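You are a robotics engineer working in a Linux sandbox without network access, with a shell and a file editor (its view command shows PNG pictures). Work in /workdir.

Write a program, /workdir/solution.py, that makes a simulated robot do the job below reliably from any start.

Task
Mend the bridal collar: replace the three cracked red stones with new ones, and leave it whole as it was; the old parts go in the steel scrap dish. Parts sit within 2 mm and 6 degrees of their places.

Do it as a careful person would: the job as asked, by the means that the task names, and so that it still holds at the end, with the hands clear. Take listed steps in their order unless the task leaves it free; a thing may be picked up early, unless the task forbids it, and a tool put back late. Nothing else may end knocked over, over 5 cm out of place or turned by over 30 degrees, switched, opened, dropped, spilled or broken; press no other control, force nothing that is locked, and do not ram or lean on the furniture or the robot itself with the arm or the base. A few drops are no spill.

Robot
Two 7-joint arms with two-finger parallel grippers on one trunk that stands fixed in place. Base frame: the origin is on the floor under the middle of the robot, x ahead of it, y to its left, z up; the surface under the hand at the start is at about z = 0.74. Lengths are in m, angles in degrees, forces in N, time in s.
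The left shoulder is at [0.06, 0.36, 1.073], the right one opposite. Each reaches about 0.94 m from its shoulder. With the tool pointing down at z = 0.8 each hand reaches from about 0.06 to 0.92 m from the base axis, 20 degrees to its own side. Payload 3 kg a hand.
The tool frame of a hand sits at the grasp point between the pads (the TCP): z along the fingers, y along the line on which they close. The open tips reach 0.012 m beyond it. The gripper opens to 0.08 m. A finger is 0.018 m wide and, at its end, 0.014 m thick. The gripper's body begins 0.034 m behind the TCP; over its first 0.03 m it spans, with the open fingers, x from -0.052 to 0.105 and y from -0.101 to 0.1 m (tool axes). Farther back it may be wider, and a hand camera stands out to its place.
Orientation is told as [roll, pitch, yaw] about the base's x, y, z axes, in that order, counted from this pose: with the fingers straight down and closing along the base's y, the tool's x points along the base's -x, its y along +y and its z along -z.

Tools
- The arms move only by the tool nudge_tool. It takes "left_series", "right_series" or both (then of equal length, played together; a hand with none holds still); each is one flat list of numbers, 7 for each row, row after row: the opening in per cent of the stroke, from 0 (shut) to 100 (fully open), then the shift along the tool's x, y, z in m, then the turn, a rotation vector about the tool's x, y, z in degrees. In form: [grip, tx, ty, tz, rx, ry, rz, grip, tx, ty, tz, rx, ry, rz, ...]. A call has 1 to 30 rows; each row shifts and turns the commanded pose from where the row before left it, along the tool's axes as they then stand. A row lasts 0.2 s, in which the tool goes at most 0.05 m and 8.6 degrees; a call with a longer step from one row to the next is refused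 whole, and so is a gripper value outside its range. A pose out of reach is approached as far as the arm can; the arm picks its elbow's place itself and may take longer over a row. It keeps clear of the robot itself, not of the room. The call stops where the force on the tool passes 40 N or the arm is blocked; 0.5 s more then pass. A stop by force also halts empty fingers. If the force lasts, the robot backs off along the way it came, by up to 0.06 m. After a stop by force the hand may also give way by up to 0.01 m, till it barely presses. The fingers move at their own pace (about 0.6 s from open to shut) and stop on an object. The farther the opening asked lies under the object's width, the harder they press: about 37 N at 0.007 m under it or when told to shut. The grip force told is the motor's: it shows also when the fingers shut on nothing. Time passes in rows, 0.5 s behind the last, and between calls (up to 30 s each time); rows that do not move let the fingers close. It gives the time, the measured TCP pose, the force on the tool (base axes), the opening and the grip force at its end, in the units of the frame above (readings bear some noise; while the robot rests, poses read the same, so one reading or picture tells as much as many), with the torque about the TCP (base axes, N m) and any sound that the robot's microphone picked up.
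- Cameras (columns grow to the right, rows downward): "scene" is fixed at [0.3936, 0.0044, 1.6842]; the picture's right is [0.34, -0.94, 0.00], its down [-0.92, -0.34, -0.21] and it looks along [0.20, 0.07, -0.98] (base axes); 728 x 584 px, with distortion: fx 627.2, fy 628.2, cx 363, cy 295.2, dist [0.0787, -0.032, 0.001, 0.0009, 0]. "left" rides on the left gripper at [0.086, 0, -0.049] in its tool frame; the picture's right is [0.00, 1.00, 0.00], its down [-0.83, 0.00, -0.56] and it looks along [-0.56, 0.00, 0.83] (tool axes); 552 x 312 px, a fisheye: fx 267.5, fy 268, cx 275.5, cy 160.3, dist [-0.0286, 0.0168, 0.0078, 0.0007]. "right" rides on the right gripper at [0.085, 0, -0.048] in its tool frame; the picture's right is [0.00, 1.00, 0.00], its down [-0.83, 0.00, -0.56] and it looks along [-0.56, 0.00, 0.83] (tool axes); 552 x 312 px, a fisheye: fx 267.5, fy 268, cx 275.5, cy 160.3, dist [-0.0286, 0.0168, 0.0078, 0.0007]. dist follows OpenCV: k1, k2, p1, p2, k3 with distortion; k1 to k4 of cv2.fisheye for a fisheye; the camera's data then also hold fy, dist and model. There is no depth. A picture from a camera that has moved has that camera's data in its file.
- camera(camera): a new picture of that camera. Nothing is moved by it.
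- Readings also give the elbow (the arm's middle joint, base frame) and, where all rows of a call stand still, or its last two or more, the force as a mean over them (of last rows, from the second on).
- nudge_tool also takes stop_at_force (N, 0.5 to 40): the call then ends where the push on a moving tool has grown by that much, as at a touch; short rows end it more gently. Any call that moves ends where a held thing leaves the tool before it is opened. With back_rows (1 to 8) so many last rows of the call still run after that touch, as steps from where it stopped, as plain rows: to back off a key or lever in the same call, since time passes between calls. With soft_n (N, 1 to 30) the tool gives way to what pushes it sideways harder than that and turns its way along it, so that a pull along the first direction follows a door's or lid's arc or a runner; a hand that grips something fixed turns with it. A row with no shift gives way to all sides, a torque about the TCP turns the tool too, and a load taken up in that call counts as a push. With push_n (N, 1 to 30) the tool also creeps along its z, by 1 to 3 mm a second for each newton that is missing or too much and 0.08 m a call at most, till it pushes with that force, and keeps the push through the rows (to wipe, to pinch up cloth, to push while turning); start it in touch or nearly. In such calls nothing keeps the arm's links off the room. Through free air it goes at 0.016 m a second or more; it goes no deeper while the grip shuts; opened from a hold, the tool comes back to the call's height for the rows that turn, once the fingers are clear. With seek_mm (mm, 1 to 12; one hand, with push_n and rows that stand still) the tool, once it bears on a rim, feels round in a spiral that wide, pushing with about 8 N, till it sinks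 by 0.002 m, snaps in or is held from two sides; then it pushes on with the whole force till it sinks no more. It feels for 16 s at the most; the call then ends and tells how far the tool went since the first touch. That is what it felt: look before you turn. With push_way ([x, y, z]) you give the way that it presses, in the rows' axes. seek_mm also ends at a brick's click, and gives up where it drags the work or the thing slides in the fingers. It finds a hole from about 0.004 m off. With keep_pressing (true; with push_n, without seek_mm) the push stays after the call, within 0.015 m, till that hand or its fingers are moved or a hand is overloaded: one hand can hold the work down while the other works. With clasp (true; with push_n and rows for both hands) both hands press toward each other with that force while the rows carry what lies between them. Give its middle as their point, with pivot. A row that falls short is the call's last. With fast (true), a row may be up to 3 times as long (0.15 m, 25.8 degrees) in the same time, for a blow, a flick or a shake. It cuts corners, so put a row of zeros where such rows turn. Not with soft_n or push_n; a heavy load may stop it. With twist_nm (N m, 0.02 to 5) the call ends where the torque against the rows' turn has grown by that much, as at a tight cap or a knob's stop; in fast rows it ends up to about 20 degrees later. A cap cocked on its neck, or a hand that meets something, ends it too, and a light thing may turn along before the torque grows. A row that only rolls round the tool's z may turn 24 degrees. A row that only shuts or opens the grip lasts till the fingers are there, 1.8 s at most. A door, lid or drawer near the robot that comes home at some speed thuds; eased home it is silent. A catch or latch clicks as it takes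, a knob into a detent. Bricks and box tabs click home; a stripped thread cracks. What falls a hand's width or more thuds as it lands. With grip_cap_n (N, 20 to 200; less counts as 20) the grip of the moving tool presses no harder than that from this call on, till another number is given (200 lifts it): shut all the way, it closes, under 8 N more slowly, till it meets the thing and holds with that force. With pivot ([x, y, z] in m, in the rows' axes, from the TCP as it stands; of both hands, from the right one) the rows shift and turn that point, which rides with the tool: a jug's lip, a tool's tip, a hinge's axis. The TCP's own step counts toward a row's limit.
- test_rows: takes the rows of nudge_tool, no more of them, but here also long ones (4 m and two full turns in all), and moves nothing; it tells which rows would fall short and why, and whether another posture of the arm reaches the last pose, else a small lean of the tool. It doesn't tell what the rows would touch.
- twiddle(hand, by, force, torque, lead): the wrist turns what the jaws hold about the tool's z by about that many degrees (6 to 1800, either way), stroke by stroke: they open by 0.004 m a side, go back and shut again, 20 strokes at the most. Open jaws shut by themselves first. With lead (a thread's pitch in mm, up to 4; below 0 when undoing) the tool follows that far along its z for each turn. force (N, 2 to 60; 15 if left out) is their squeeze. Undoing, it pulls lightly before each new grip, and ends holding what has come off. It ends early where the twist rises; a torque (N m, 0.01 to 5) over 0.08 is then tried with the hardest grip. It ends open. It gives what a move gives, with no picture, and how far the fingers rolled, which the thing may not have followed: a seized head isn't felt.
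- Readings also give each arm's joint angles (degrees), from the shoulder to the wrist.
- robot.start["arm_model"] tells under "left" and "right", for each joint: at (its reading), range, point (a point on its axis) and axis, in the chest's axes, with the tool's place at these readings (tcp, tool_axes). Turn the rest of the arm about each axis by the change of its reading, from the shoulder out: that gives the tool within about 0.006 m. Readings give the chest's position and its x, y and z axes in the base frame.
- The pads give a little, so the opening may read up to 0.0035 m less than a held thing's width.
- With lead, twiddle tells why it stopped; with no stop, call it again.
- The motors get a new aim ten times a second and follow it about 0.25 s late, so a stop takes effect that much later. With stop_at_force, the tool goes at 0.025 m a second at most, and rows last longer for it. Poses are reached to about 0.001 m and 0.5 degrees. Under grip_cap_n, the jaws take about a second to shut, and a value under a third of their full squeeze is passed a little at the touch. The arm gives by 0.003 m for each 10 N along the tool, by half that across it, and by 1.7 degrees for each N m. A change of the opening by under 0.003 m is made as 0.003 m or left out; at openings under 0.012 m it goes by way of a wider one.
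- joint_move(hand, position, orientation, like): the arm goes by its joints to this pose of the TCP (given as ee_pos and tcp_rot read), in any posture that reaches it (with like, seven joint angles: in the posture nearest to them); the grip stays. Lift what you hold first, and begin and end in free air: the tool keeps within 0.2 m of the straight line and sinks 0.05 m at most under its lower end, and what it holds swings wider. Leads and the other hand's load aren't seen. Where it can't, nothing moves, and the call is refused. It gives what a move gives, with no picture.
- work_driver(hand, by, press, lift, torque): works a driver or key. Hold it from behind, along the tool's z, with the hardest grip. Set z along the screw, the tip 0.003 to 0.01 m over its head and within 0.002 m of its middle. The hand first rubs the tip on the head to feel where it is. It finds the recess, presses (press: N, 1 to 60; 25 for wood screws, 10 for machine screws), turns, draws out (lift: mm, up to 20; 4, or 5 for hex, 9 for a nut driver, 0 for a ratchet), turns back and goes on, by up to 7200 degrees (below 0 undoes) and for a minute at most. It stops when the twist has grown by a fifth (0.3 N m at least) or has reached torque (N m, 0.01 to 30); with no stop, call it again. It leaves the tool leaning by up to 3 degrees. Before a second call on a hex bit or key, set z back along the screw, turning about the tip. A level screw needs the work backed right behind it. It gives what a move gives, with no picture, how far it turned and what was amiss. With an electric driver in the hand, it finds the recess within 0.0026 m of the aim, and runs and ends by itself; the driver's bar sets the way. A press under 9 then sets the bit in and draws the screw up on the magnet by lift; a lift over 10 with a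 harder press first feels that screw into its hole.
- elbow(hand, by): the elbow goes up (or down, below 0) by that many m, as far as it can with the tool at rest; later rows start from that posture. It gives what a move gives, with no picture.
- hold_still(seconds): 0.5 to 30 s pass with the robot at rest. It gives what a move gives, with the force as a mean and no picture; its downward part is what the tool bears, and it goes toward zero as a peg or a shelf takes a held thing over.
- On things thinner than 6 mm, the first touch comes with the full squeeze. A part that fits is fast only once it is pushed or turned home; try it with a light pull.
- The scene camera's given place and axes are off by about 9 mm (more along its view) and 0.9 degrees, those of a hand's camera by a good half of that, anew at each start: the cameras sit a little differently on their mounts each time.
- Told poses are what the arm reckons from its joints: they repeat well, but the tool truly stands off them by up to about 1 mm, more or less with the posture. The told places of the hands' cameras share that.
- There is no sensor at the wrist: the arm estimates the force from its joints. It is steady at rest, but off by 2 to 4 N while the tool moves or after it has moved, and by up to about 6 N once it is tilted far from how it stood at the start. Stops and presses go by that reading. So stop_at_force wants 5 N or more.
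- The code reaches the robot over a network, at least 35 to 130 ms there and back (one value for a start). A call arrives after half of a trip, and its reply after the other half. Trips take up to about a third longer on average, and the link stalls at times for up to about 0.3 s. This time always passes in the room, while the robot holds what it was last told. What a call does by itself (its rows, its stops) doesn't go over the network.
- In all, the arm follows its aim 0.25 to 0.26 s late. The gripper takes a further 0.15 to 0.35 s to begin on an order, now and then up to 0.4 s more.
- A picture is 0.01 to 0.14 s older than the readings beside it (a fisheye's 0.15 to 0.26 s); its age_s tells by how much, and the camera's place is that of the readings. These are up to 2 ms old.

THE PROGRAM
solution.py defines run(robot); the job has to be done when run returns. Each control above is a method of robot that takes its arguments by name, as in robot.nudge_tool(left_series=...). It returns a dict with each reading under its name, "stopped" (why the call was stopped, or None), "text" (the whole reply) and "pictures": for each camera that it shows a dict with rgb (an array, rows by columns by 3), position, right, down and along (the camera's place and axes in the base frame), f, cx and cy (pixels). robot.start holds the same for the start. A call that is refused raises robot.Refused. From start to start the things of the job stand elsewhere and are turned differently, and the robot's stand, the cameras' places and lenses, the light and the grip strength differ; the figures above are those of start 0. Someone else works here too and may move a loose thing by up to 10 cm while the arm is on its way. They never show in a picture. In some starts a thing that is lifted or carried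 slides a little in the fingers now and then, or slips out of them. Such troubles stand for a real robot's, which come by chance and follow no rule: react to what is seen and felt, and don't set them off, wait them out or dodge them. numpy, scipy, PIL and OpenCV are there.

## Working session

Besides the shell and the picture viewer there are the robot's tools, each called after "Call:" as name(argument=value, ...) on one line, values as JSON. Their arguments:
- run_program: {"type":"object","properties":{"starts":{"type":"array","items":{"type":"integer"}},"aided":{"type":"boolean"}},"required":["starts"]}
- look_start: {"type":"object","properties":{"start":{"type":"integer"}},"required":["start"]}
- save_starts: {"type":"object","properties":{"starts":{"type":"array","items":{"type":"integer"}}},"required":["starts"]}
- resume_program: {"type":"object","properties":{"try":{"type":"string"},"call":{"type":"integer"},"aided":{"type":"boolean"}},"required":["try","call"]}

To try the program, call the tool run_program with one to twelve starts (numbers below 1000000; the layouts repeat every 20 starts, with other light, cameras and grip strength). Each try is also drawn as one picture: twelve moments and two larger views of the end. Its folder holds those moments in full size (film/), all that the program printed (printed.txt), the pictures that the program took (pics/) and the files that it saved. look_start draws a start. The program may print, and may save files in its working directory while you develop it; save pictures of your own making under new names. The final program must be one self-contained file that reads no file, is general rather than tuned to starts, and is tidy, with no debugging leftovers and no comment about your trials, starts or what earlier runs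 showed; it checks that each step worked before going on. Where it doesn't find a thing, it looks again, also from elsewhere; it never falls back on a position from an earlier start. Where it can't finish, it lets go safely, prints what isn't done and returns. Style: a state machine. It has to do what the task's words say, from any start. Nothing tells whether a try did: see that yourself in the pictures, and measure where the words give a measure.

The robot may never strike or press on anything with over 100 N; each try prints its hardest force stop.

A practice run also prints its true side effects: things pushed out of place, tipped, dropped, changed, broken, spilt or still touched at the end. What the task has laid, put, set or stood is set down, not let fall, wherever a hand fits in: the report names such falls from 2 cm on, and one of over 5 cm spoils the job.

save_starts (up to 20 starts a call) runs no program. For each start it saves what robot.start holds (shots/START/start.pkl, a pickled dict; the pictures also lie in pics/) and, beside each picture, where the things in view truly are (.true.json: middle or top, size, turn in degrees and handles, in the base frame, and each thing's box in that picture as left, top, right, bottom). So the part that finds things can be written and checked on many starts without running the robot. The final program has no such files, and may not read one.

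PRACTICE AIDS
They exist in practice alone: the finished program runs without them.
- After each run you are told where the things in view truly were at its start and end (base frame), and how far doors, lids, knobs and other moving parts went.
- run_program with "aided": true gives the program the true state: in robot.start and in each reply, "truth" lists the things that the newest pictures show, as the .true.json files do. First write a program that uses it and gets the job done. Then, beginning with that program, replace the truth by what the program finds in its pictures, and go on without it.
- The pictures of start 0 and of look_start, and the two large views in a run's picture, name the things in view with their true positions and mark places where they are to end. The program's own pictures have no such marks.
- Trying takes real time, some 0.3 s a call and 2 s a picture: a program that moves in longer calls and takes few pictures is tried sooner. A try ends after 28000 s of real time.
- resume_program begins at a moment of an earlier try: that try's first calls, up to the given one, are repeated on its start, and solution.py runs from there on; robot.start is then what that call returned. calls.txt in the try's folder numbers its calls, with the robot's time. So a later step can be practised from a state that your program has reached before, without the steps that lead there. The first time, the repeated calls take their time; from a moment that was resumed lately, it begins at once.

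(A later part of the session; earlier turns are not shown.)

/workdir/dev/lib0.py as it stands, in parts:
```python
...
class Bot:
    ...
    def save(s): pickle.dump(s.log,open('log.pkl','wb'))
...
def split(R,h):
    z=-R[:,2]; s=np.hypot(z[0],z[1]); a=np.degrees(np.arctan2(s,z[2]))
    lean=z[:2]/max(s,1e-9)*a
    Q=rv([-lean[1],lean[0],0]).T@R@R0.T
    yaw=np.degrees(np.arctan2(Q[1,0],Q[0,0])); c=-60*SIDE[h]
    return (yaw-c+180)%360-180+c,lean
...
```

View /workdir/runs/040_start1004/film.png

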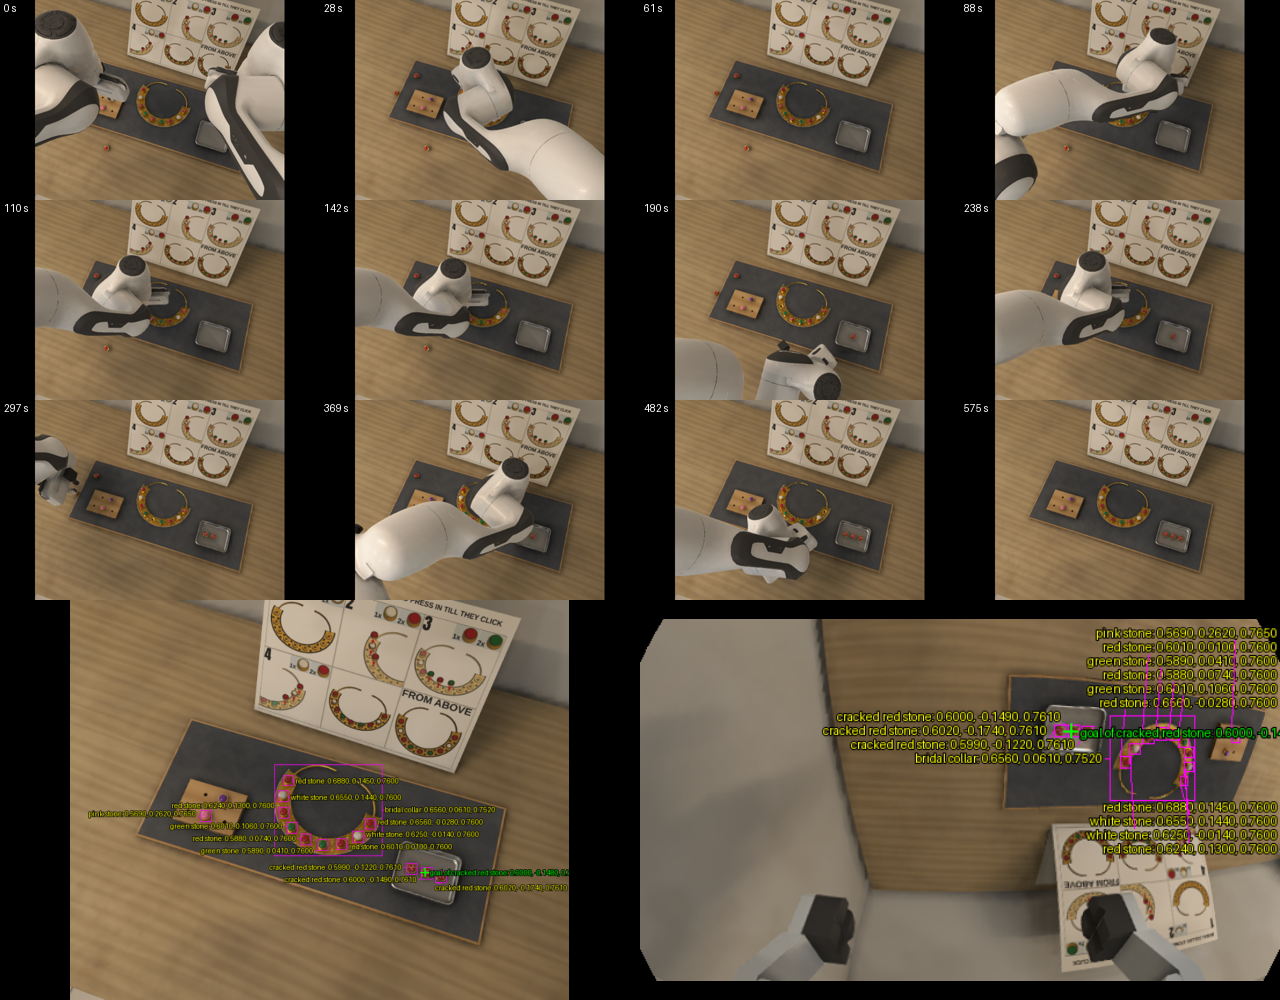

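Call:
run_program(starts=[1010,1011,1012,1013,1014,1015,1016,1017,1018,1019], aided=false)

```text
start 1010: the program ran to its end; ended at 442 s after 333 calls; force stops 0; side effects: none; picture: runs/041_start1010/film.png
truly, at the start (base frame, m): bridal collar middle [0.661, -0.03, 0.752], turned -98.0 degrees; red stone middle [0.689, 0.055, 0.76], turned -98.0 degrees; white stone middle [0.656, 0.052, 0.76], turned -98.0 degrees; red stone middle [0.577, 0.283, 0.757], turned 60.0 degrees; green stone middle [0.604, 0.011, 0.76], turned -98.0 degrees; red stone middle [0.643, 0.256, 0.757], turned 82.0 degrees; green stone middle [0.595, -0.054, 0.76], turned -98.0 degrees; red stone middle [0.609, -0.084, 0.76], turned -98.0 degrees; white stone middle [0.634, -0.107, 0.76], turned -98.0 degrees; red stone middle [0.502, 0.219, 0.748], turned 135.0 degrees; cracked red stone middle [0.626, 0.037, 0.76], turned -98.0 degrees; cracked red stone middle [0.593, -0.02, 0.76], turned -98.0 degrees; cracked red stone middle [0.665, -0.119, 0.76], turned -98.0 degrees; dish top [0.59, -0.22, 0.753], turned -92.0 degrees; steel scrap dish middle [0.59, -0.22, 0.758], turned -92.0 degrees; pink stone middle [0.582, 0.19, 0.765], turned 88.0 degrees
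truly, at the end (base frame, m): bridal collar middle [0.66, -0.03, 0.752], turned -98.0 degrees; red stone middle [0.689, 0.055, 0.76], turned -98.0 degrees; white stone middle [0.656, 0.052, 0.76], turned -98.0 degrees; red stone middle [0.593, -0.02, 0.76], turned -38.0 degrees; green stone middle [0.604, 0.012, 0.76], turned -98.0 degrees; red stone middle [0.664, -0.119, 0.76], turned -26.0 degrees; green stone middle [0.594, -0.053, 0.76], turned -98.0 degrees; red stone middle [0.608, -0.084, 0.76], turned -98.0 degrees; white stone middle [0.633, -0.107, 0.76], turned -98.0 degrees; red stone middle [0.626, 0.037, 0.76], turned 156.0 degrees; cracked red stone middle [0.59, -0.247, 0.761], turned -32.0 degrees; cracked red stone middle [0.59, -0.22, 0.761], turned -77.0 degrees; cracked red stone middle [0.59, -0.193, 0.761], turned 29.0 degrees; dish top [0.591, -0.22, 0.753], turned -92.0 degrees
The collar is mended, and the cracked stones are in the dish.

start 1011: the program ran to its end; ended at 486 s after 350 calls; force stops 0; side effects: none; picture: runs/041_start1011/film.png
truly, at the start (base frame, m): bridal collar middle [0.714, 0.029, 0.752], turned -99.0 degrees; red stone middle [0.744, 0.114, 0.76], turned -99.0 degrees; white stone middle [0.71, 0.112, 0.76], turned -99.0 degrees; red stone middle [0.559, 0.353, 0.757], turned 153.0 degrees; green stone middle [0.658, 0.072, 0.76], turned -99.0 degrees; red stone middle [0.712, 0.359, 0.757], turned -106.0 degrees; green stone middle [0.648, 0.007, 0.76], turned -99.0 degrees; red stone middle [0.661, -0.024, 0.76], turned -99.0 degrees; white stone middle [0.686, -0.047, 0.76], turned -99.0 degrees; red stone middle [0.685, 0.323, 0.757], turned -111.0 degrees; cracked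 red stone middle [0.68, 0.097, 0.76], turned -99.0 degrees; cracked red stone middle [0.646, 0.04, 0.76], turned -99.0 degrees; cracked red stone middle [0.717, -0.06, 0.76], turned -99.0 degrees; dish top [0.645, -0.155, 0.753], turned -90.0 degrees; steel scrap dish middle [0.645, -0.155, 0.758], turned -90.0 degrees; pink stone middle [0.625, 0.255, 0.765], turned 90.0 degrees
truly, at the end (base frame, m): bridal collar middle [0.713, 0.031, 0.752], turned -99.0 degrees; red stone middle [0.743, 0.116, 0.76], turned -99.0 degrees; white stone middle [0.709, 0.113, 0.76], turned -99.0 degrees; red stone middle [0.679, 0.099, 0.76], turned 174.0 degrees; green stone middle [0.657, 0.074, 0.76], turned -99.0 degrees; red stone middle [0.715, -0.058, 0.76], turned 64.0 degrees; green stone middle [0.646, 0.008, 0.76], turned -99.0 degrees; red stone middle [0.66, -0.022, 0.76], turned -99.0 degrees; white stone middle [0.684, -0.046, 0.76], turned -99.0 degrees; red stone middle [0.645, 0.042, 0.76], turned -100.0 degrees; cracked red stone middle [0.645, -0.181, 0.761], turned -180.0 degrees; cracked red stone middle [0.644, -0.153, 0.761], turned -91.0 degrees; cracked red stone middle [0.645, -0.127, 0.761], turned 29.0 degrees; dish top [0.645, -0.155, 0.753], turned -90.0 degrees
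The collar is mended, and the cracked stones are in the dish.

start 1012: the program ran to its end; ended at 622 s after 422 calls; force stops 0; side effects: none; picture: runs/041_start1012/film.png
truly, at the start (base frame, m): bridal collar middle [0.681, -0.076, 0.752], turned -93.0 degrees; red stone middle [0.701, 0.011, 0.76], turned -93.0 degrees; white stone middle [0.668, 0.005, 0.76], turned -93.0 degrees; red stone middle [0.605, 0.28, 0.748], turned 151.0 degrees; green stone middle [0.62, -0.04, 0.76], turned -93.0 degrees; red stone middle [0.719, 0.225, 0.757], turned -113.0 degrees; green stone middle [0.617, -0.106, 0.76], turned -93.0 degrees; red stone middle [0.634, -0.135, 0.76], turned -93.0 degrees; white stone middle [0.661, -0.155, 0.76], turned -93.0 degrees; red stone middle [0.626, 0.227, 0.757], turned -61.0 degrees; cracked red stone middle [0.64, -0.013, 0.76], turned -93.0 degrees; cracked red stone middle [0.612, -0.073, 0.76], turned -93.0 degrees; cracked red stone middle [0.693, -0.164, 0.76], turned -93.0 degrees; dish top [0.648, -0.259, 0.753], turned -89.0 degrees; steel scrap dish middle [0.648, -0.259, 0.758], turned -89.0 degrees; pink stone middle [0.619, 0.15, 0.765], turned 91.0 degrees
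truly, at the end (base frame, m): bridal collar middle [0.682, -0.075, 0.752], turned -93.0 degrees; red stone middle [0.702, 0.012, 0.76], turned -93.0 degrees; white stone middle [0.669, 0.006, 0.76], turned -93.0 degrees; red stone middle [0.641, -0.012, 0.76], turned -91.0 degrees; green stone middle [0.621, -0.039, 0.76], turned -93.0 degrees; red stone middle [0.694, -0.163, 0.76], turned -155.0 degrees; green stone middle [0.618, -0.105, 0.76], turned -93.0 degrees; red stone middle [0.635, -0.134, 0.76], turned -93.0 degrees; white stone middle [0.662, -0.154, 0.76], turned -93.0 degrees; red stone middle [0.613, -0.072, 0.76], turned -54.0 degrees; cracked red stone middle [0.649, -0.286, 0.761], turned -29.0 degrees; cracked red stone middle [0.649, -0.26, 0.761], turned -89.0 degrees; cracked red stone middle [0.647, -0.231, 0.761], turned 32.0 degrees; dish top [0.648, -0.259, 0.753], turned -89.0 degrees
Examine: no stone lies where one was expected.
Examine: no stone lies where one was expected.
The collar is mended, and the cracked stones are in the dish.

start 1013: the program ran to its end; ended at 447 s after 331 calls; force stops 0; side effects: none; picture: runs/041_start1013/film.png
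truly, at the start (base frame, m): bridal collar middle [0.652, 0.012, 0.752], turned -93.0 degrees; red stone middle [0.674, 0.099, 0.76], turned -93.0 degrees; white stone middle [0.641, 0.093, 0.76], turned -93.0 degrees; red stone middle [0.542, 0.189, 0.757], turned -174.0 degrees; green stone middle [0.592, 0.049, 0.76], turned -93.0 degrees; red stone middle [0.636, 0.274, 0.757], turned 80.0 degrees; green stone middle [0.588, -0.017, 0.76], turned -93.0 degrees; red stone middle [0.605, -0.046, 0.76], turned -93.0 degrees; white stone middle [0.631, -0.067, 0.76], turned -93.0 degrees; red stone middle [0.519, 0.23, 0.757], turned -36.0 degrees; cracked red stone middle [0.612, 0.076, 0.76], turned -93.0 degrees; cracked red stone middle [0.584, 0.016, 0.76], turned -93.0 degrees; cracked red stone middle [0.663, -0.077, 0.76], turned -93.0 degrees; dish top [0.595, -0.205, 0.753], turned -90.0 degrees; pink stone middle [0.575, 0.205, 0.765], turned 90.0 degrees; purple stone middle [0.615, 0.187, 0.765], turned 90.0 degrees
truly, at the end (base frame, m): bridal collar middle [0.653, 0.014, 0.752], turned -93.0 degrees; red stone middle [0.674, 0.101, 0.76], turned -93.0 degrees; white stone middle [0.641, 0.095, 0.76], turned -93.0 degrees; red stone middle [0.584, 0.018, 0.76], turned 93.0 degrees; green stone middle [0.592, 0.05, 0.76], turned -93.0 degrees; red stone middle [0.664, -0.075, 0.76], turned 166.0 degrees; green stone middle [0.589, -0.016, 0.76], turned -93.0 degrees; red stone middle [0.606, -0.045, 0.76], turned -93.0 degrees; white stone middle [0.632, -0.065, 0.76], turned -93.0 degrees; red stone middle [0.612, 0.077, 0.76], turned -9.0 degrees; cracked red stone middle [0.595, -0.231, 0.761], turned -31.0 degrees; cracked red stone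 middle [0.595, -0.206, 0.761], turned -90.0 degrees; cracked red stone middle [0.597, -0.178, 0.761], turned 31.0 degrees; dish top [0.595, -0.205, 0.753], turned -90.0 degrees
Pull: the collar comes up with the stone.
The collar is mended, and the cracked stones are in the dish.

start 1014: the program ran to its end; ended at 524 s after 384 calls; force stops 0; side effects: none; picture: runs/041_start1014/film.png
truly, at the start (base frame, m): bridal collar middle [0.756, 0.043, 0.752], turned -87.0 degrees; red stone middle [0.768, 0.132, 0.76], turned -87.0 degrees; white stone middle [0.736, 0.123, 0.76], turned -87.0 degrees; red stone middle [0.598, 0.341, 0.749], turned 117.0 degrees; green stone middle [0.692, 0.073, 0.76], turned -87.0 degrees; red stone middle [0.636, 0.35, 0.757], turned -13.0 degrees; green stone middle [0.696, 0.007, 0.76], turned -87.0 degrees; red stone middle [0.716, -0.02, 0.76], turned -87.0 degrees; white stone middle [0.744, -0.038, 0.76], turned -87.0 degrees; red stone middle [0.744, 0.333, 0.757], turned 42.0 degrees; cracked red stone middle [0.709, 0.102, 0.76], turned -87.0 degrees; cracked red stone middle [0.688, 0.04, 0.76], turned -87.0 degrees; cracked red stone middle [0.777, -0.044, 0.76], turned -87.0 degrees; dish top [0.695, -0.155, 0.753], turned -90.0 degrees; pink stone middle [0.675, 0.255, 0.765], turned 90.0 degrees; purple stone middle [0.715, 0.237, 0.765], turned 90.0 degrees
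truly, at the end (base frame, m): bridal collar middle [0.752, 0.04, 0.752], turned -90.0 degrees; red stone middle [0.769, 0.128, 0.76], turned -90.0 degrees; white stone middle [0.736, 0.121, 0.76], turned -90.0 degrees; red stone middle [0.708, 0.102, 0.76], turned 158.0 degrees; green stone middle [0.69, 0.074, 0.76], turned -90.0 degrees; red stone middle [0.683, 0.041, 0.76], turned -103.0 degrees; green stone middle [0.69, 0.008, 0.76], turned -90.0 degrees; red stone middle [0.708, -0.021, 0.76], turned -90.0 degrees; white stone middle [0.735, -0.04, 0.76], turned -90.0 degrees; red stone middle [0.768, -0.048, 0.76], turned -39.0 degrees; cracked red stone middle [0.694, -0.18, 0.761], turned -171.0 degrees; cracked red stone middle [0.695, -0.154, 0.761], turned -90.0 degrees; cracked red stone middle [0.695, -0.126, 0.761], turned 30.0 degrees; dish top [0.695, -0.155, 0.753], turned -90.0 degrees
Pull: the collar comes up with the stone.
The collar is mended, and the cracked stones are in the dish.

start 1015: the program ran to its end; ended at 454 s after 334 calls; force stops 0; side effects: none; picture: runs/041_start1015/film.png
truly, at the start (base frame, m): bridal collar middle [0.661, 0.035, 0.752], turned -77.0 degrees; red stone middle [0.658, 0.125, 0.76], turned -77.0 degrees; white stone middle [0.627, 0.11, 0.76], turned -77.0 degrees; red stone middle [0.671, 0.311, 0.757], turned -103.0 degrees; green stone middle [0.593, 0.054, 0.76], turned -77.0 degrees; red stone middle [0.477, 0.29, 0.748], turned 139.0 degrees; green stone middle [0.608, -0.01, 0.76], turned -77.0 degrees; red stone middle [0.632, -0.034, 0.76], turned -77.0 degrees; white stone middle [0.663, -0.046, 0.76], turned -77.0 degrees; red stone middle [0.576, 0.377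, 0.749], turned 29.0 degrees; cracked red stone middle [0.605, 0.086, 0.76], turned -77.0 degrees; cracked red stone middle [0.594, 0.02, 0.76], turned -77.0 degrees; cracked red stone middle [0.696, -0.047, 0.76], turned -77.0 degrees; dish top [0.595, -0.155, 0.753], turned -90.0 degrees; pink stone middle [0.575, 0.255, 0.765], turned 90.0 degrees; purple stone middle [0.615, 0.237, 0.765], turned 90.0 degrees
truly, at the end (base frame, m): bridal collar middle [0.659, 0.037, 0.752], turned -77.0 degrees; red stone middle [0.656, 0.126, 0.76], turned -77.0 degrees; white stone middle [0.626, 0.112, 0.76], turned -77.0 degrees; red stone middle [0.695, -0.045, 0.76], turned -119.0 degrees; green stone middle [0.591, 0.055, 0.76], turned -77.0 degrees; red stone middle [0.603, 0.087, 0.76], turned -96.0 degrees; green stone middle [0.606, -0.009, 0.76], turned -77.0 degrees; red stone middle [0.63, -0.033, 0.76], turned -77.0 degrees; white stone middle [0.661, -0.045, 0.76], turned -77.0 degrees; red stone middle [0.592, 0.022, 0.76], turned 77.0 degrees; cracked red stone middle [0.595, -0.154, 0.761], turned -30.0 degrees; cracked red stone middle [0.594, -0.184, 0.761], turned -90.0 degrees; cracked red stone middle [0.594, -0.127, 0.761], turned -150.0 degrees; dish top [0.595, -0.155, 0.753], turned -90.0 degrees
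The collar is mended, and the cracked stones are in the dish.

start 1016: the program ran to its end; ended at 581 s after 392 calls; force stops 0; side effects: none; picture: runs/041_start1016/film.png
truly, at the start (base frame, m): bridal collar middle [0.758, -0.098, 0.752], turned -97.0 degrees; red stone middle [0.785, -0.012, 0.76], turned -97.0 degrees; white stone middle [0.752, -0.015, 0.76], turned -97.0 degrees; red stone middle [0.677, 0.195, 0.757], turned -44.0 degrees; green stone middle [0.7, -0.057, 0.76], turned -97.0 degrees; red stone middle [0.674, 0.238, 0.757], turned 36.0 degrees; green stone middle [0.692, -0.122, 0.76], turned -97.0 degrees; red stone middle [0.706, -0.152, 0.76], turned -97.0 degrees; white stone middle [0.731, -0.175, 0.76], turned -97.0 degrees; red stone middle [0.675, 0.04, 0.757], turned -121.0 degrees; cracked red stone middle [0.722, -0.031, 0.76], turned -97.0 degrees; cracked red stone middle [0.69, -0.089, 0.76], turned -97.0 degrees; cracked red stone middle [0.763, -0.187, 0.76], turned -97.0 degrees; dish top [0.696, -0.283, 0.753], turned -89.0 degrees; pink stone middle [0.669, 0.127, 0.765], turned 91.0 degrees; steel scrap dish middle [0.696, -0.283, 0.758], turned -89.0 degrees
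truly, at the end (base frame, m): bridal collar middle [0.758, -0.101, 0.752], turned -97.0 degrees; red stone middle [0.784, -0.015, 0.76], turned -97.0 degrees; white stone middle [0.751, -0.019, 0.76], turned -97.0 degrees; red stone middle [0.69, -0.093, 0.76], turned 98.0 degrees; green stone middle [0.7, -0.061, 0.76], turned -97.0 degrees; red stone middle [0.721, -0.035, 0.76], turned 150.0 degrees; green stone middle [0.692, -0.126, 0.76], turned -97.0 degrees; red stone middle [0.707, -0.156, 0.76], turned -97.0 degrees; white stone middle [0.732, -0.179, 0.76], turned -97.0 degrees; red stone middle [0.763, -0.19, 0.76], turned 47.0 degrees; cracked red stone middle [0.696, -0.309, 0.761], turned -29.0 degrees; cracked red stone middle [0.696, -0.281, 0.761], turned -89.0 degrees; cracked red stone middle [0.696, -0.254, 0.761], turned 31.0 degrees; dish top [0.696, -0.283, 0.753], turned -89.0 degrees
The collar is mended, and the cracked stones are in the dish.

start 1017: the program ran to its end; ended at 508 s after 361 calls; force stops 0; side effects: none; picture: runs/041_start1017/film.png
truly, at the start (base frame, m): bridal collar middle [0.756, 0.048, 0.752], turned -78.0 degrees; red stone middle [0.754, 0.137, 0.76], turned -78.0 degrees; white stone middle [0.723, 0.123, 0.76], turned -78.0 degrees; red stone middle [0.592, 0.119, 0.748], turned -49.0 degrees; green stone middle [0.688, 0.067, 0.76], turned -78.0 degrees; red stone middle [0.628, 0.235, 0.757], turned 173.0 degrees; green stone middle [0.702, 0.003, 0.76], turned -78.0 degrees; red stone middle [0.725, -0.021, 0.76], turned -78.0 degrees; white stone middle [0.756, -0.034, 0.76], turned -78.0 degrees; red stone middle [0.655, 0.359, 0.757], turned -93.0 degrees; cracked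 red stone middle [0.7, 0.099, 0.76], turned -78.0 degrees; cracked red stone middle [0.689, 0.034, 0.76], turned -78.0 degrees; cracked red stone middle [0.79, -0.035, 0.76], turned -78.0 degrees; dish top [0.695, -0.155, 0.753], turned -90.0 degrees; pink stone middle [0.675, 0.255, 0.765], turned 90.0 degrees; purple stone middle [0.715, 0.237, 0.765], turned 90.0 degrees
truly, at the end (base frame, m): bridal collar middle [0.746, 0.044, 0.752], turned -80.0 degrees; red stone middle [0.746, 0.134, 0.76], turned -80.0 degrees; white stone middle [0.715, 0.121, 0.76], turned -80.0 degrees; red stone middle [0.678, 0.032, 0.76], turned -133.0 degrees; green stone middle [0.679, 0.066, 0.76], turned -80.0 degrees; red stone middle [0.692, 0.097, 0.76], turned -148.0 degrees; green stone middle [0.69, 0.001, 0.76], turned -80.0 degrees; red stone middle [0.713, -0.024, 0.76], turned -80.0 degrees; white stone middle [0.744, -0.038, 0.76], turned -80.0 degrees; red stone middle [0.777, -0.039, 0.76], turned -147.0 degrees; cracked red stone middle [0.695, -0.181, 0.761], turned -169.0 degrees; cracked red stone middle [0.695, -0.154, 0.761], turned -71.0 degrees; cracked red stone middle [0.694, -0.126, 0.761], turned 31.0 degrees; dish top [0.695, -0.155, 0.753], turned -90.0 degrees
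The collar is mended, and the cracked stones are in the dish.

start 1018: the program ran to its end; ended at 419 s after 300 calls; force stops 0; side effects: none; picture: runs/041_start1018/film.png
truly, at the start (base frame, m): bridal collar middle [0.625, 0.045, 0.752], turned -95.0 degrees; red stone middle [0.648, 0.132, 0.76], turned -95.0 degrees; white stone middle [0.615, 0.127, 0.76], turned -95.0 degrees; red stone middle [0.443, 0.025, 0.748], turned 172.0 degrees; green stone middle [0.565, 0.084, 0.76], turned -95.0 degrees; red stone middle [0.498, 0.079, 0.749], turned 169.0 degrees; green stone middle [0.56, 0.018, 0.76], turned -95.0 degrees; red stone middle [0.576, -0.012, 0.76], turned -95.0 degrees; white stone middle [0.602, -0.033, 0.76], turned -95.0 degrees; red stone middle [0.546, 0.384, 0.748], turned -63.0 degrees; cracked red stone middle [0.586, 0.11, 0.76], turned -95.0 degrees; cracked red stone middle [0.556, 0.051, 0.76], turned -95.0 degrees; cracked red stone middle [0.634, -0.043, 0.76], turned -95.0 degrees; dish top [0.595, -0.155, 0.753], turned -90.0 degrees; steel scrap dish middle [0.595, -0.155, 0.758], turned -90.0 degrees; pink stone middle [0.575, 0.255, 0.765], turned 90.0 degrees
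truly, at the end (base frame, m): bridal collar middle [0.625, 0.049, 0.752], turned -95.0 degrees; red stone middle [0.65, 0.135, 0.76], turned -95.0 degrees; white stone middle [0.617, 0.131, 0.76], turned -95.0 degrees; red stone middle [0.633, -0.04, 0.76], turned -107.0 degrees; green stone middle [0.567, 0.088, 0.76], turned -95.0 degrees; red stone middle [0.587, 0.114, 0.76], turned 18.0 degrees; green stone middle [0.56, 0.022, 0.76], turned -95.0 degrees; red stone middle [0.576, -0.007, 0.76], turned -95.0 degrees; white stone middle [0.602, -0.029, 0.76], turned -95.0 degrees; red stone middle [0.557, 0.056, 0.76], turned -68.0 degrees; cracked red stone middle [0.596, -0.155, 0.761], turned 150.0 degrees; cracked red stone middle [0.595, -0.129, 0.761], turned -89.0 degrees; cracked red stone middle [0.596, -0.182, 0.761], turned -149.0 degrees; dish top [0.595, -0.155, 0.753], turned -90.0 degrees; pink stone middle [0.575, 0.255, 0.765], turned 90.0 degrees
The collar is mended, and the cracked stones are in the dish.

start 1019: the program ran to its end; ended at 519 s after 384 calls; force stops 0; side effects: none; picture: runs/041_start1019/film.png
truly, at the start (base frame, m): bridal collar middle [0.641, -0.061, 0.752], turned -86.0 degrees; red stone middle [0.65, 0.028, 0.76], turned -86.0 degrees; white stone middle [0.618, 0.018, 0.76], turned -86.0 degrees; red stone middle [0.687, 0.199, 0.757], turned -123.0 degrees; green stone middle [0.576, -0.033, 0.76], turned -86.0 degrees; red stone middle [0.647, 0.256, 0.757], turned -128.0 degrees; green stone middle [0.581, -0.099, 0.76], turned -86.0 degrees; red stone middle [0.601, -0.125, 0.76], turned -86.0 degrees; white stone middle [0.63, -0.143, 0.76], turned -86.0 degrees;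 red stone middle [0.491, -0.12, 0.749], turned 9.0 degrees; cracked red stone middle [0.592, -0.003, 0.76], turned -86.0 degrees; cracked red stone middle [0.572, -0.066, 0.76], turned -86.0 degrees; cracked red stone middle [0.663, -0.148, 0.76], turned -86.0 degrees; dish top [0.583, -0.245, 0.753], turned -92.0 degrees; steel scrap dish middle [0.583, -0.245, 0.758], turned -92.0 degrees; pink stone middle [0.58, 0.165, 0.765], turned 88.0 degrees
truly, at the end (base frame, m): bridal collar middle [0.635, -0.06, 0.752], turned -86.0 degrees; red stone middle [0.645, 0.03, 0.76], turned -86.0 degrees; white stone middle [0.613, 0.02, 0.76], turned -86.0 degrees; red stone middle [0.657, -0.146, 0.76], turned 30.0 degrees; green stone middle [0.571, -0.03, 0.76], turned -86.0 degrees; red stone middle [0.566, -0.064, 0.76], turned 147.0 degrees; green stone middle [0.575, -0.096, 0.76], turned -86.0 degrees; red stone middle [0.595, -0.123, 0.76], turned -86.0 degrees; white stone middle [0.624, -0.141, 0.76], turned -86.0 degrees; red stone middle [0.587, -0.001, 0.76], turned -128.0 degrees; cracked red stone middle [0.581, -0.272, 0.761], turned -32.0 degrees; cracked red stone middle [0.583, -0.244, 0.761], turned -92.0 degrees; cracked red stone middle [0.584, -0.217, 0.761], turned 29.0 degrees; dish top [0.583, -0.245, 0.753], turned -92.0 degrees
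Pull: the collar comes up with the stone.
The collar is mended, and the cracked stones are in the dish.
```

```bash
cd /workdir; ls runs/041_start1017; md5sum solution.py dev/solution_v2_clean.py
```

```text
calls.txt
film
film.png
pics
printed.txt
solution.py
d1d7dd549014d526635e790fc88d403d  solution.py
d1d7dd549014d526635e790fc88d403d  dev/solution_v2_clean.py
```

View /workdir/runs/041_start1017/film.png

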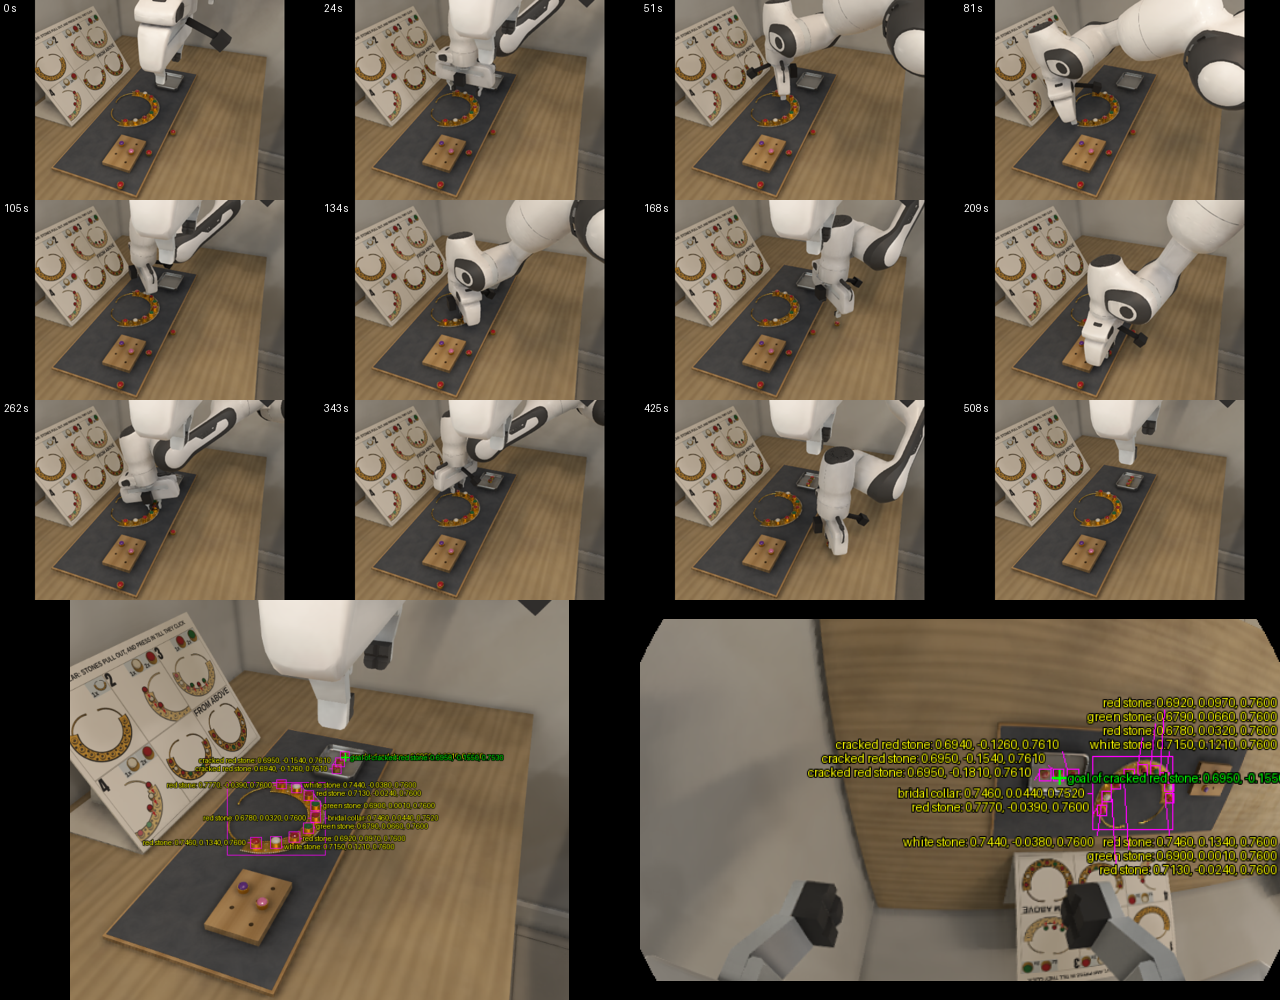

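```bash
cd /workdir && ls runs/041_start1017/film | head -20; ls runs/041_start1017/pics | tail -16; cat > /tmp/m.py <<'E'
import numpy as np
# fixed stones start / end (mm), cracked at start, new at end: copied from the run reports
D={
1000:("651 106 618 110 558 80 536 18 544 -14 563 -42","652 107 618 111 559 81 537 19 545 -14 564 -41","585 101 541 52 591 -60","593 -59 586 102 542 52"),
1001:("711 173 679 162 640 109 648 44 670 18 699 2","711 174 679 163 639 111 647 45 668 19 698 3","654 139 637 75 733 -1","731 0 637 77 654 141"),
1002:("602 72 572 57 538 1 553 -63 577 -87 608 -99","600 72 570 57 537 0 552 -64 576 -87 607 -99","550 32 539 -33 642 -99","641 -99 538 -33 548 32"),
1003:("706 185 672 186 616 151 600 87 611 55 633 30","705 184 671 184 615 150 599 86 610 54 632 28","641 174 602 121 663 15","662 13 640 172 601 119"),
1004:("688 148 654 146 601 107 590 42 603 11 627 -12","688 145 655 144 601 106 589 41 601 10 625 -14","624 132 589 76 658 -25","656 -28 588 74 624 130"),
1005:("632 192 599 187 550 142 546 76 563 47 589 26","632 193 599 188 549 144 545 78 561 49 587 27","570 169 542 110 621 17","619 18 541 112 570 171"),
1006:("632 147 599 142 550 99 544 33 560 4 586 -18","631 148 598 143 549 99 544 33 561 3 587 -18","570 125 540 67 618 -28","569 125 619 -28 540 66"),
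1007:("678 111 646 102 603 52 606 -14 626 -41 655 -59","676 112 644 103 601 53 604 -13 624 -40 653 -58","620 81 598 19 688 -65","618 82 686 -64 596 20"),
1008:("683 149 650 143 602 98 599 32 616 3 642 -17","683 150 650 144 603 98 600 33 618 4 644 -17","621 125 594 65 675 -26","622 126 595 66 677 -25"),
1009:("618 123 587 111 548 57 557 -8 579 -33 609 -49","618 124 586 112 548 59 556 -6 578 -32 608 -47","562 88 546 24 642 -51","642 -50 562 89 546 25"),
1010:("689 55 656 52 604 11 595 -54 609 -84 634 -107","689 55 656 52 604 12 594 -53 608 -84 633 -107","626 37 593 -20 665 -119","593 -20 664 -119 626 37"),
1011:("744 114 710 112 658 72 648 7 661 -24 686 -47","743 116 709 113 657 74 646 8 660 -22 684 -46","680 97 646 40 717 -60","679 99 715 -58 645 42"),
1012:("701 11 668 5 620 -40 617 -106 634 -135 661 -155","702 12 669 6 621 -39 618 -105 635 -134 662 -154","640 -13 612 -73 693 -164","641 -12 694 -163 613 -72"),
1013:("674 99 641 93 592 49 588 -17 605 -46 631 -67","674 101 641 95 592 50 589 -16 606 -45 632 -65","612 76 584 16 663 -77","584 18 664 -75 612 77"),
1014:("768 132 736 123 692 73 696 7 716 -20 744 -38","769 128 736 121 690 74 690 8 708 -21 735 -40","709 102 688 40 777 -44","708 102 683 41 768 -48"),
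1015:("658 125 627 110 593 54 608 -10 632 -34 663 -46","656 126 626 112 591 55 606 -9 630 -33 661 -45","605 86 594 20 696 -47","695 -45 603 87 592 22"),
1016:("785 -12 752 -15 700 -57 692 -122 706 -152 731 -175","784 -15 751 -19 700 -61 692 -126 707 -156 732 -179","722 -31 690 -89 763 -187","690 -93 721 -35 763 -190"),
1017:("754 137 723 123 688 67 702 3 725 -21 756 -34","746 134 715 121 679 66 690 1 713 -24 744 -38","700 99 689 34 790 -35","678 32 692 97 777 -39"),
1018:("648 132 615 127 565 84 560 18 576 -12 602 -33","650 135 617 131 567 88 560 22 576 -7 602 -29","586 110 556 51 634 -43","633 -40 587 114 557 56"),
1019:("650 28 618 18 576 -33 581 -99 601 -125 630 -143","645 30 613 20 571 -30 575 -96 595 -123 624 -141","592 -3 572 -66 663 -148","657 -146 566 -64 587 -1")}
for k,v in D.items():
    a,b,c,n=[np.array(s.split(),float).reshape(-1,2)@[1,1j] for s in v]
    r=np.vdot(a-a.mean(),b-b.mean()); r/=abs(r)
    p=(c-a.mean())*r+b.mean()
    print(k,'collar moved %.1f mm, turned %.1f deg; new stones off their seats (mm):'%(abs(b.mean()-a.mean()),np.degrees(np.angle(r))),np.round(abs(p[:,None]-n).min(1),1))
E
python3 /tmp/m.py
```

```text
00_0s.png
01_24s.png
02_51s.png
03_81s.png
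04_105s.png
05_134s.png
06_168s.png
07_209s.png
08_262s.png
09_343s.png
10_425s.png
11_508s.png
381_left.json
381_left.png
383_left.json
383_left.png
385_left.json
385_left.png
392_right.json
392_right.png
394_right.json
394_right.png
396_right.json
396_right.png
400_right.json
400_right.png
402_right.json
402_right.png
1000 collar moved 1.2 mm, turned 0.2 deg; new stones off their seats (mm): [0.4 0.7 0.8]
1001 collar moved 1.4 mm, turned -0.5 deg; new stones off their seats (mm): [0.8 1.  0.5]
1002 collar moved 1.4 mm, turned 0.4 deg; new stones off their seats (mm): [0.6 0.6 0.3]
1003 collar moved 1.7 mm, turned -0.0 deg; new stones off their seats (mm): [0.7 0.7 0.7]
1004 collar moved 1.8 mm, turned -1.0 deg; new stones off their seats (mm): [0.5 1.1 0.9]
1005 collar moved 1.8 mm, turned -0.7 deg; new stones off their seats (mm): [0.5 0.  0.2]
1006 collar moved 0.2 mm, turned 0.8 deg; new stones off their seats (mm): [0.1 0.7 0.7]
1007 collar moved 2.2 mm, turned 0.0 deg; new stones off their seats (mm): [0. 0. 0.]
1008 collar moved 1.2 mm, turned 0.6 deg; new stones off their seats (mm): [0.7 0.7 0.1]
1009 collar moved 1.6 mm, turned -0.3 deg; new stones off their seats (mm): [0.7 1.  1.1]
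1010 collar moved 0.6 mm, turned -0.5 deg; new stones off their seats (mm): [0.4 0.8 0.3]
1011 collar moved 2.0 mm, turned -0.2 deg; new stones off their seats (mm): [0.5 0.5 0.7]
1012 collar moved 1.4 mm, turned 0.0 deg; new stones off their seats (mm): [0. 0. 0.]
1013 collar moved 1.6 mm, turned 0.5 deg; new stones off their seats (mm): [0.4 1.  0.3]
1014 collar moved 4.2 mm, turned -3.4 deg; new stones off their seats (mm): [0.4 0.7 0.4]
1015 collar moved 2.2 mm, turned -0.1 deg; new stones off their seats (mm): [0.4 0.8 1.4]
1016 collar moved 3.8 mm, turned 0.7 deg; new stones off their seats (mm): [0.4 0.3 1.2]
1017 collar moved 10.5 mm, turned -1.6 deg; new stones off their seats (mm): [0.7 0.7 0.6]
1018 collar moved 4.1 mm, turned -0.8 deg; new stones off their seats (mm): [0.8 0.5 0.8]
1019 collar moved 6.0 mm, turned -0.5 deg; new stones off their seats (mm): [0.5 0.8 0.2]
```

```bash
cd /workdir && python3 - <<'E'
from PIL import Image
import glob
fs=sorted(glob.glob('runs/041_start1017/pics/*.png'))[-11:]
print(fs)
ims=[Image.open(f).convert('RGB') for f in fs[-9:-1:1]]
sel=[ims[i] for i in (0,2,4,6)]
W,H=552*2,312*2
m=Image.new('RGB',(W*2*3//4,H*2*3//4))
for i,im in enumerate(sel): m.paste(im.resize((W*3//4,H*3//4),Image.LANCZOS),((i%2)*W*3//4,(i//2)*H*3//4))
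m.save('v/final1017.png')
E
```

```text
['runs/041_start1017/pics/374_left.png', 'runs/041_start1017/pics/377_left.png', 'runs/041_start1017/pics/379_left.png', 'runs/041_start1017/pics/381_left.png', 'runs/041_start1017/pics/383_left.png', 'runs/041_start1017/pics/385_left.png', 'runs/041_start1017/pics/392_right.png', 'runs/041_start1017/pics/394_right.png', 'runs/041_start1017/pics/396_right.png', 'runs/041_start1017/pics/400_right.png', 'runs/041_start1017/pics/402_right.png']
```

View /workdir/v/final1017.png

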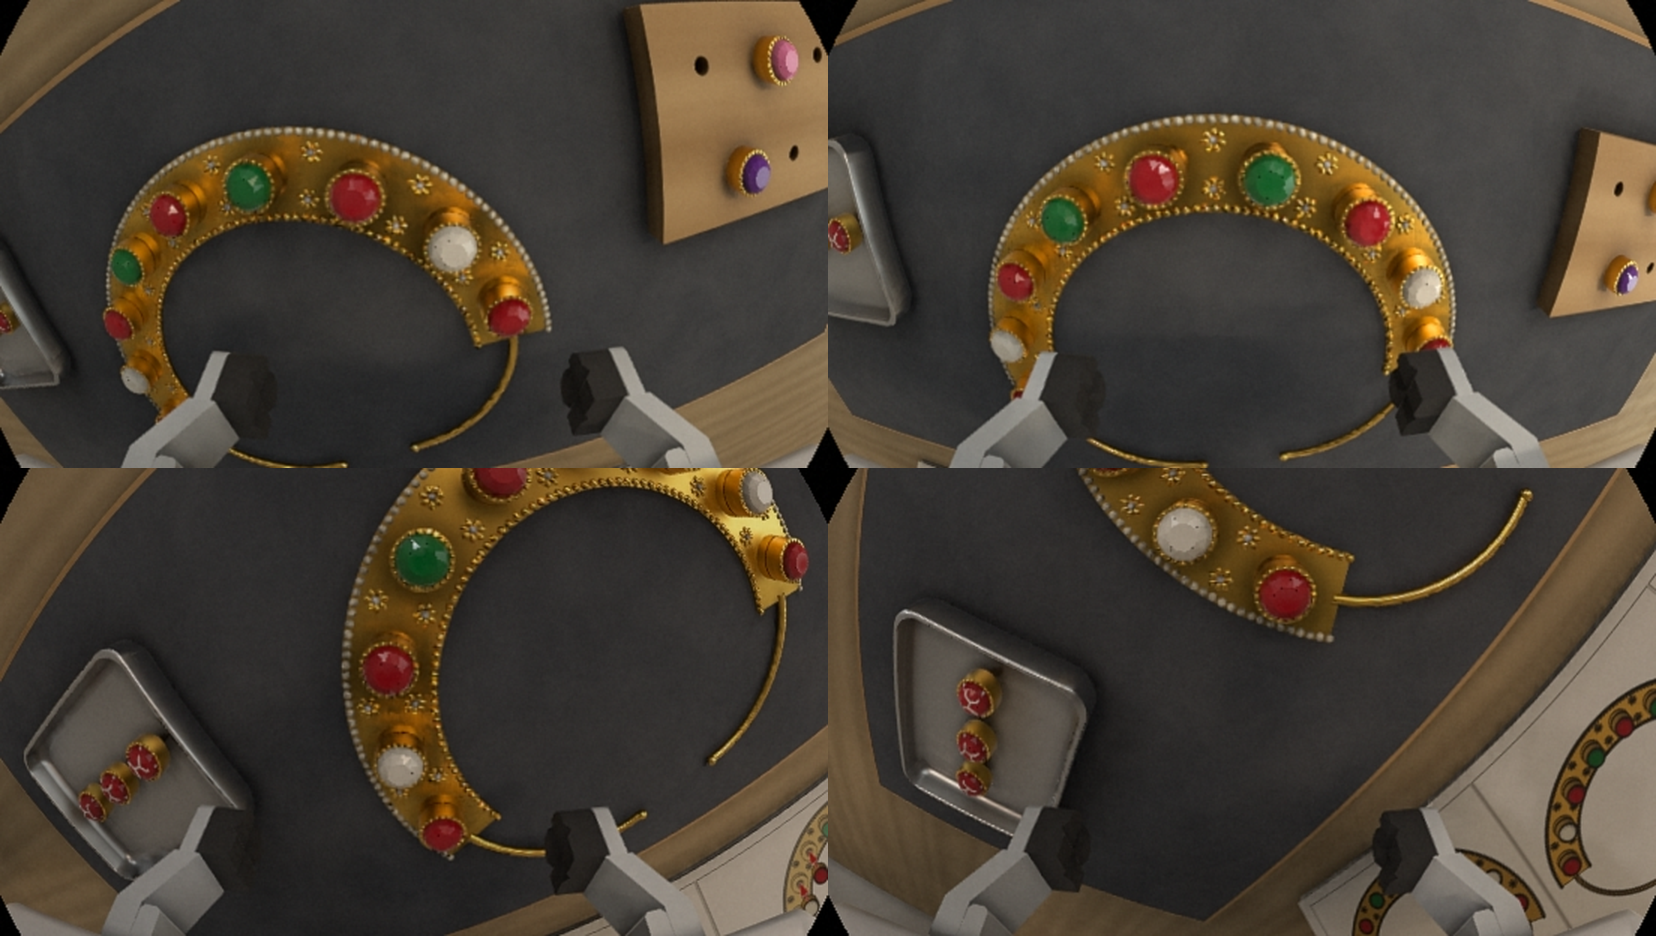

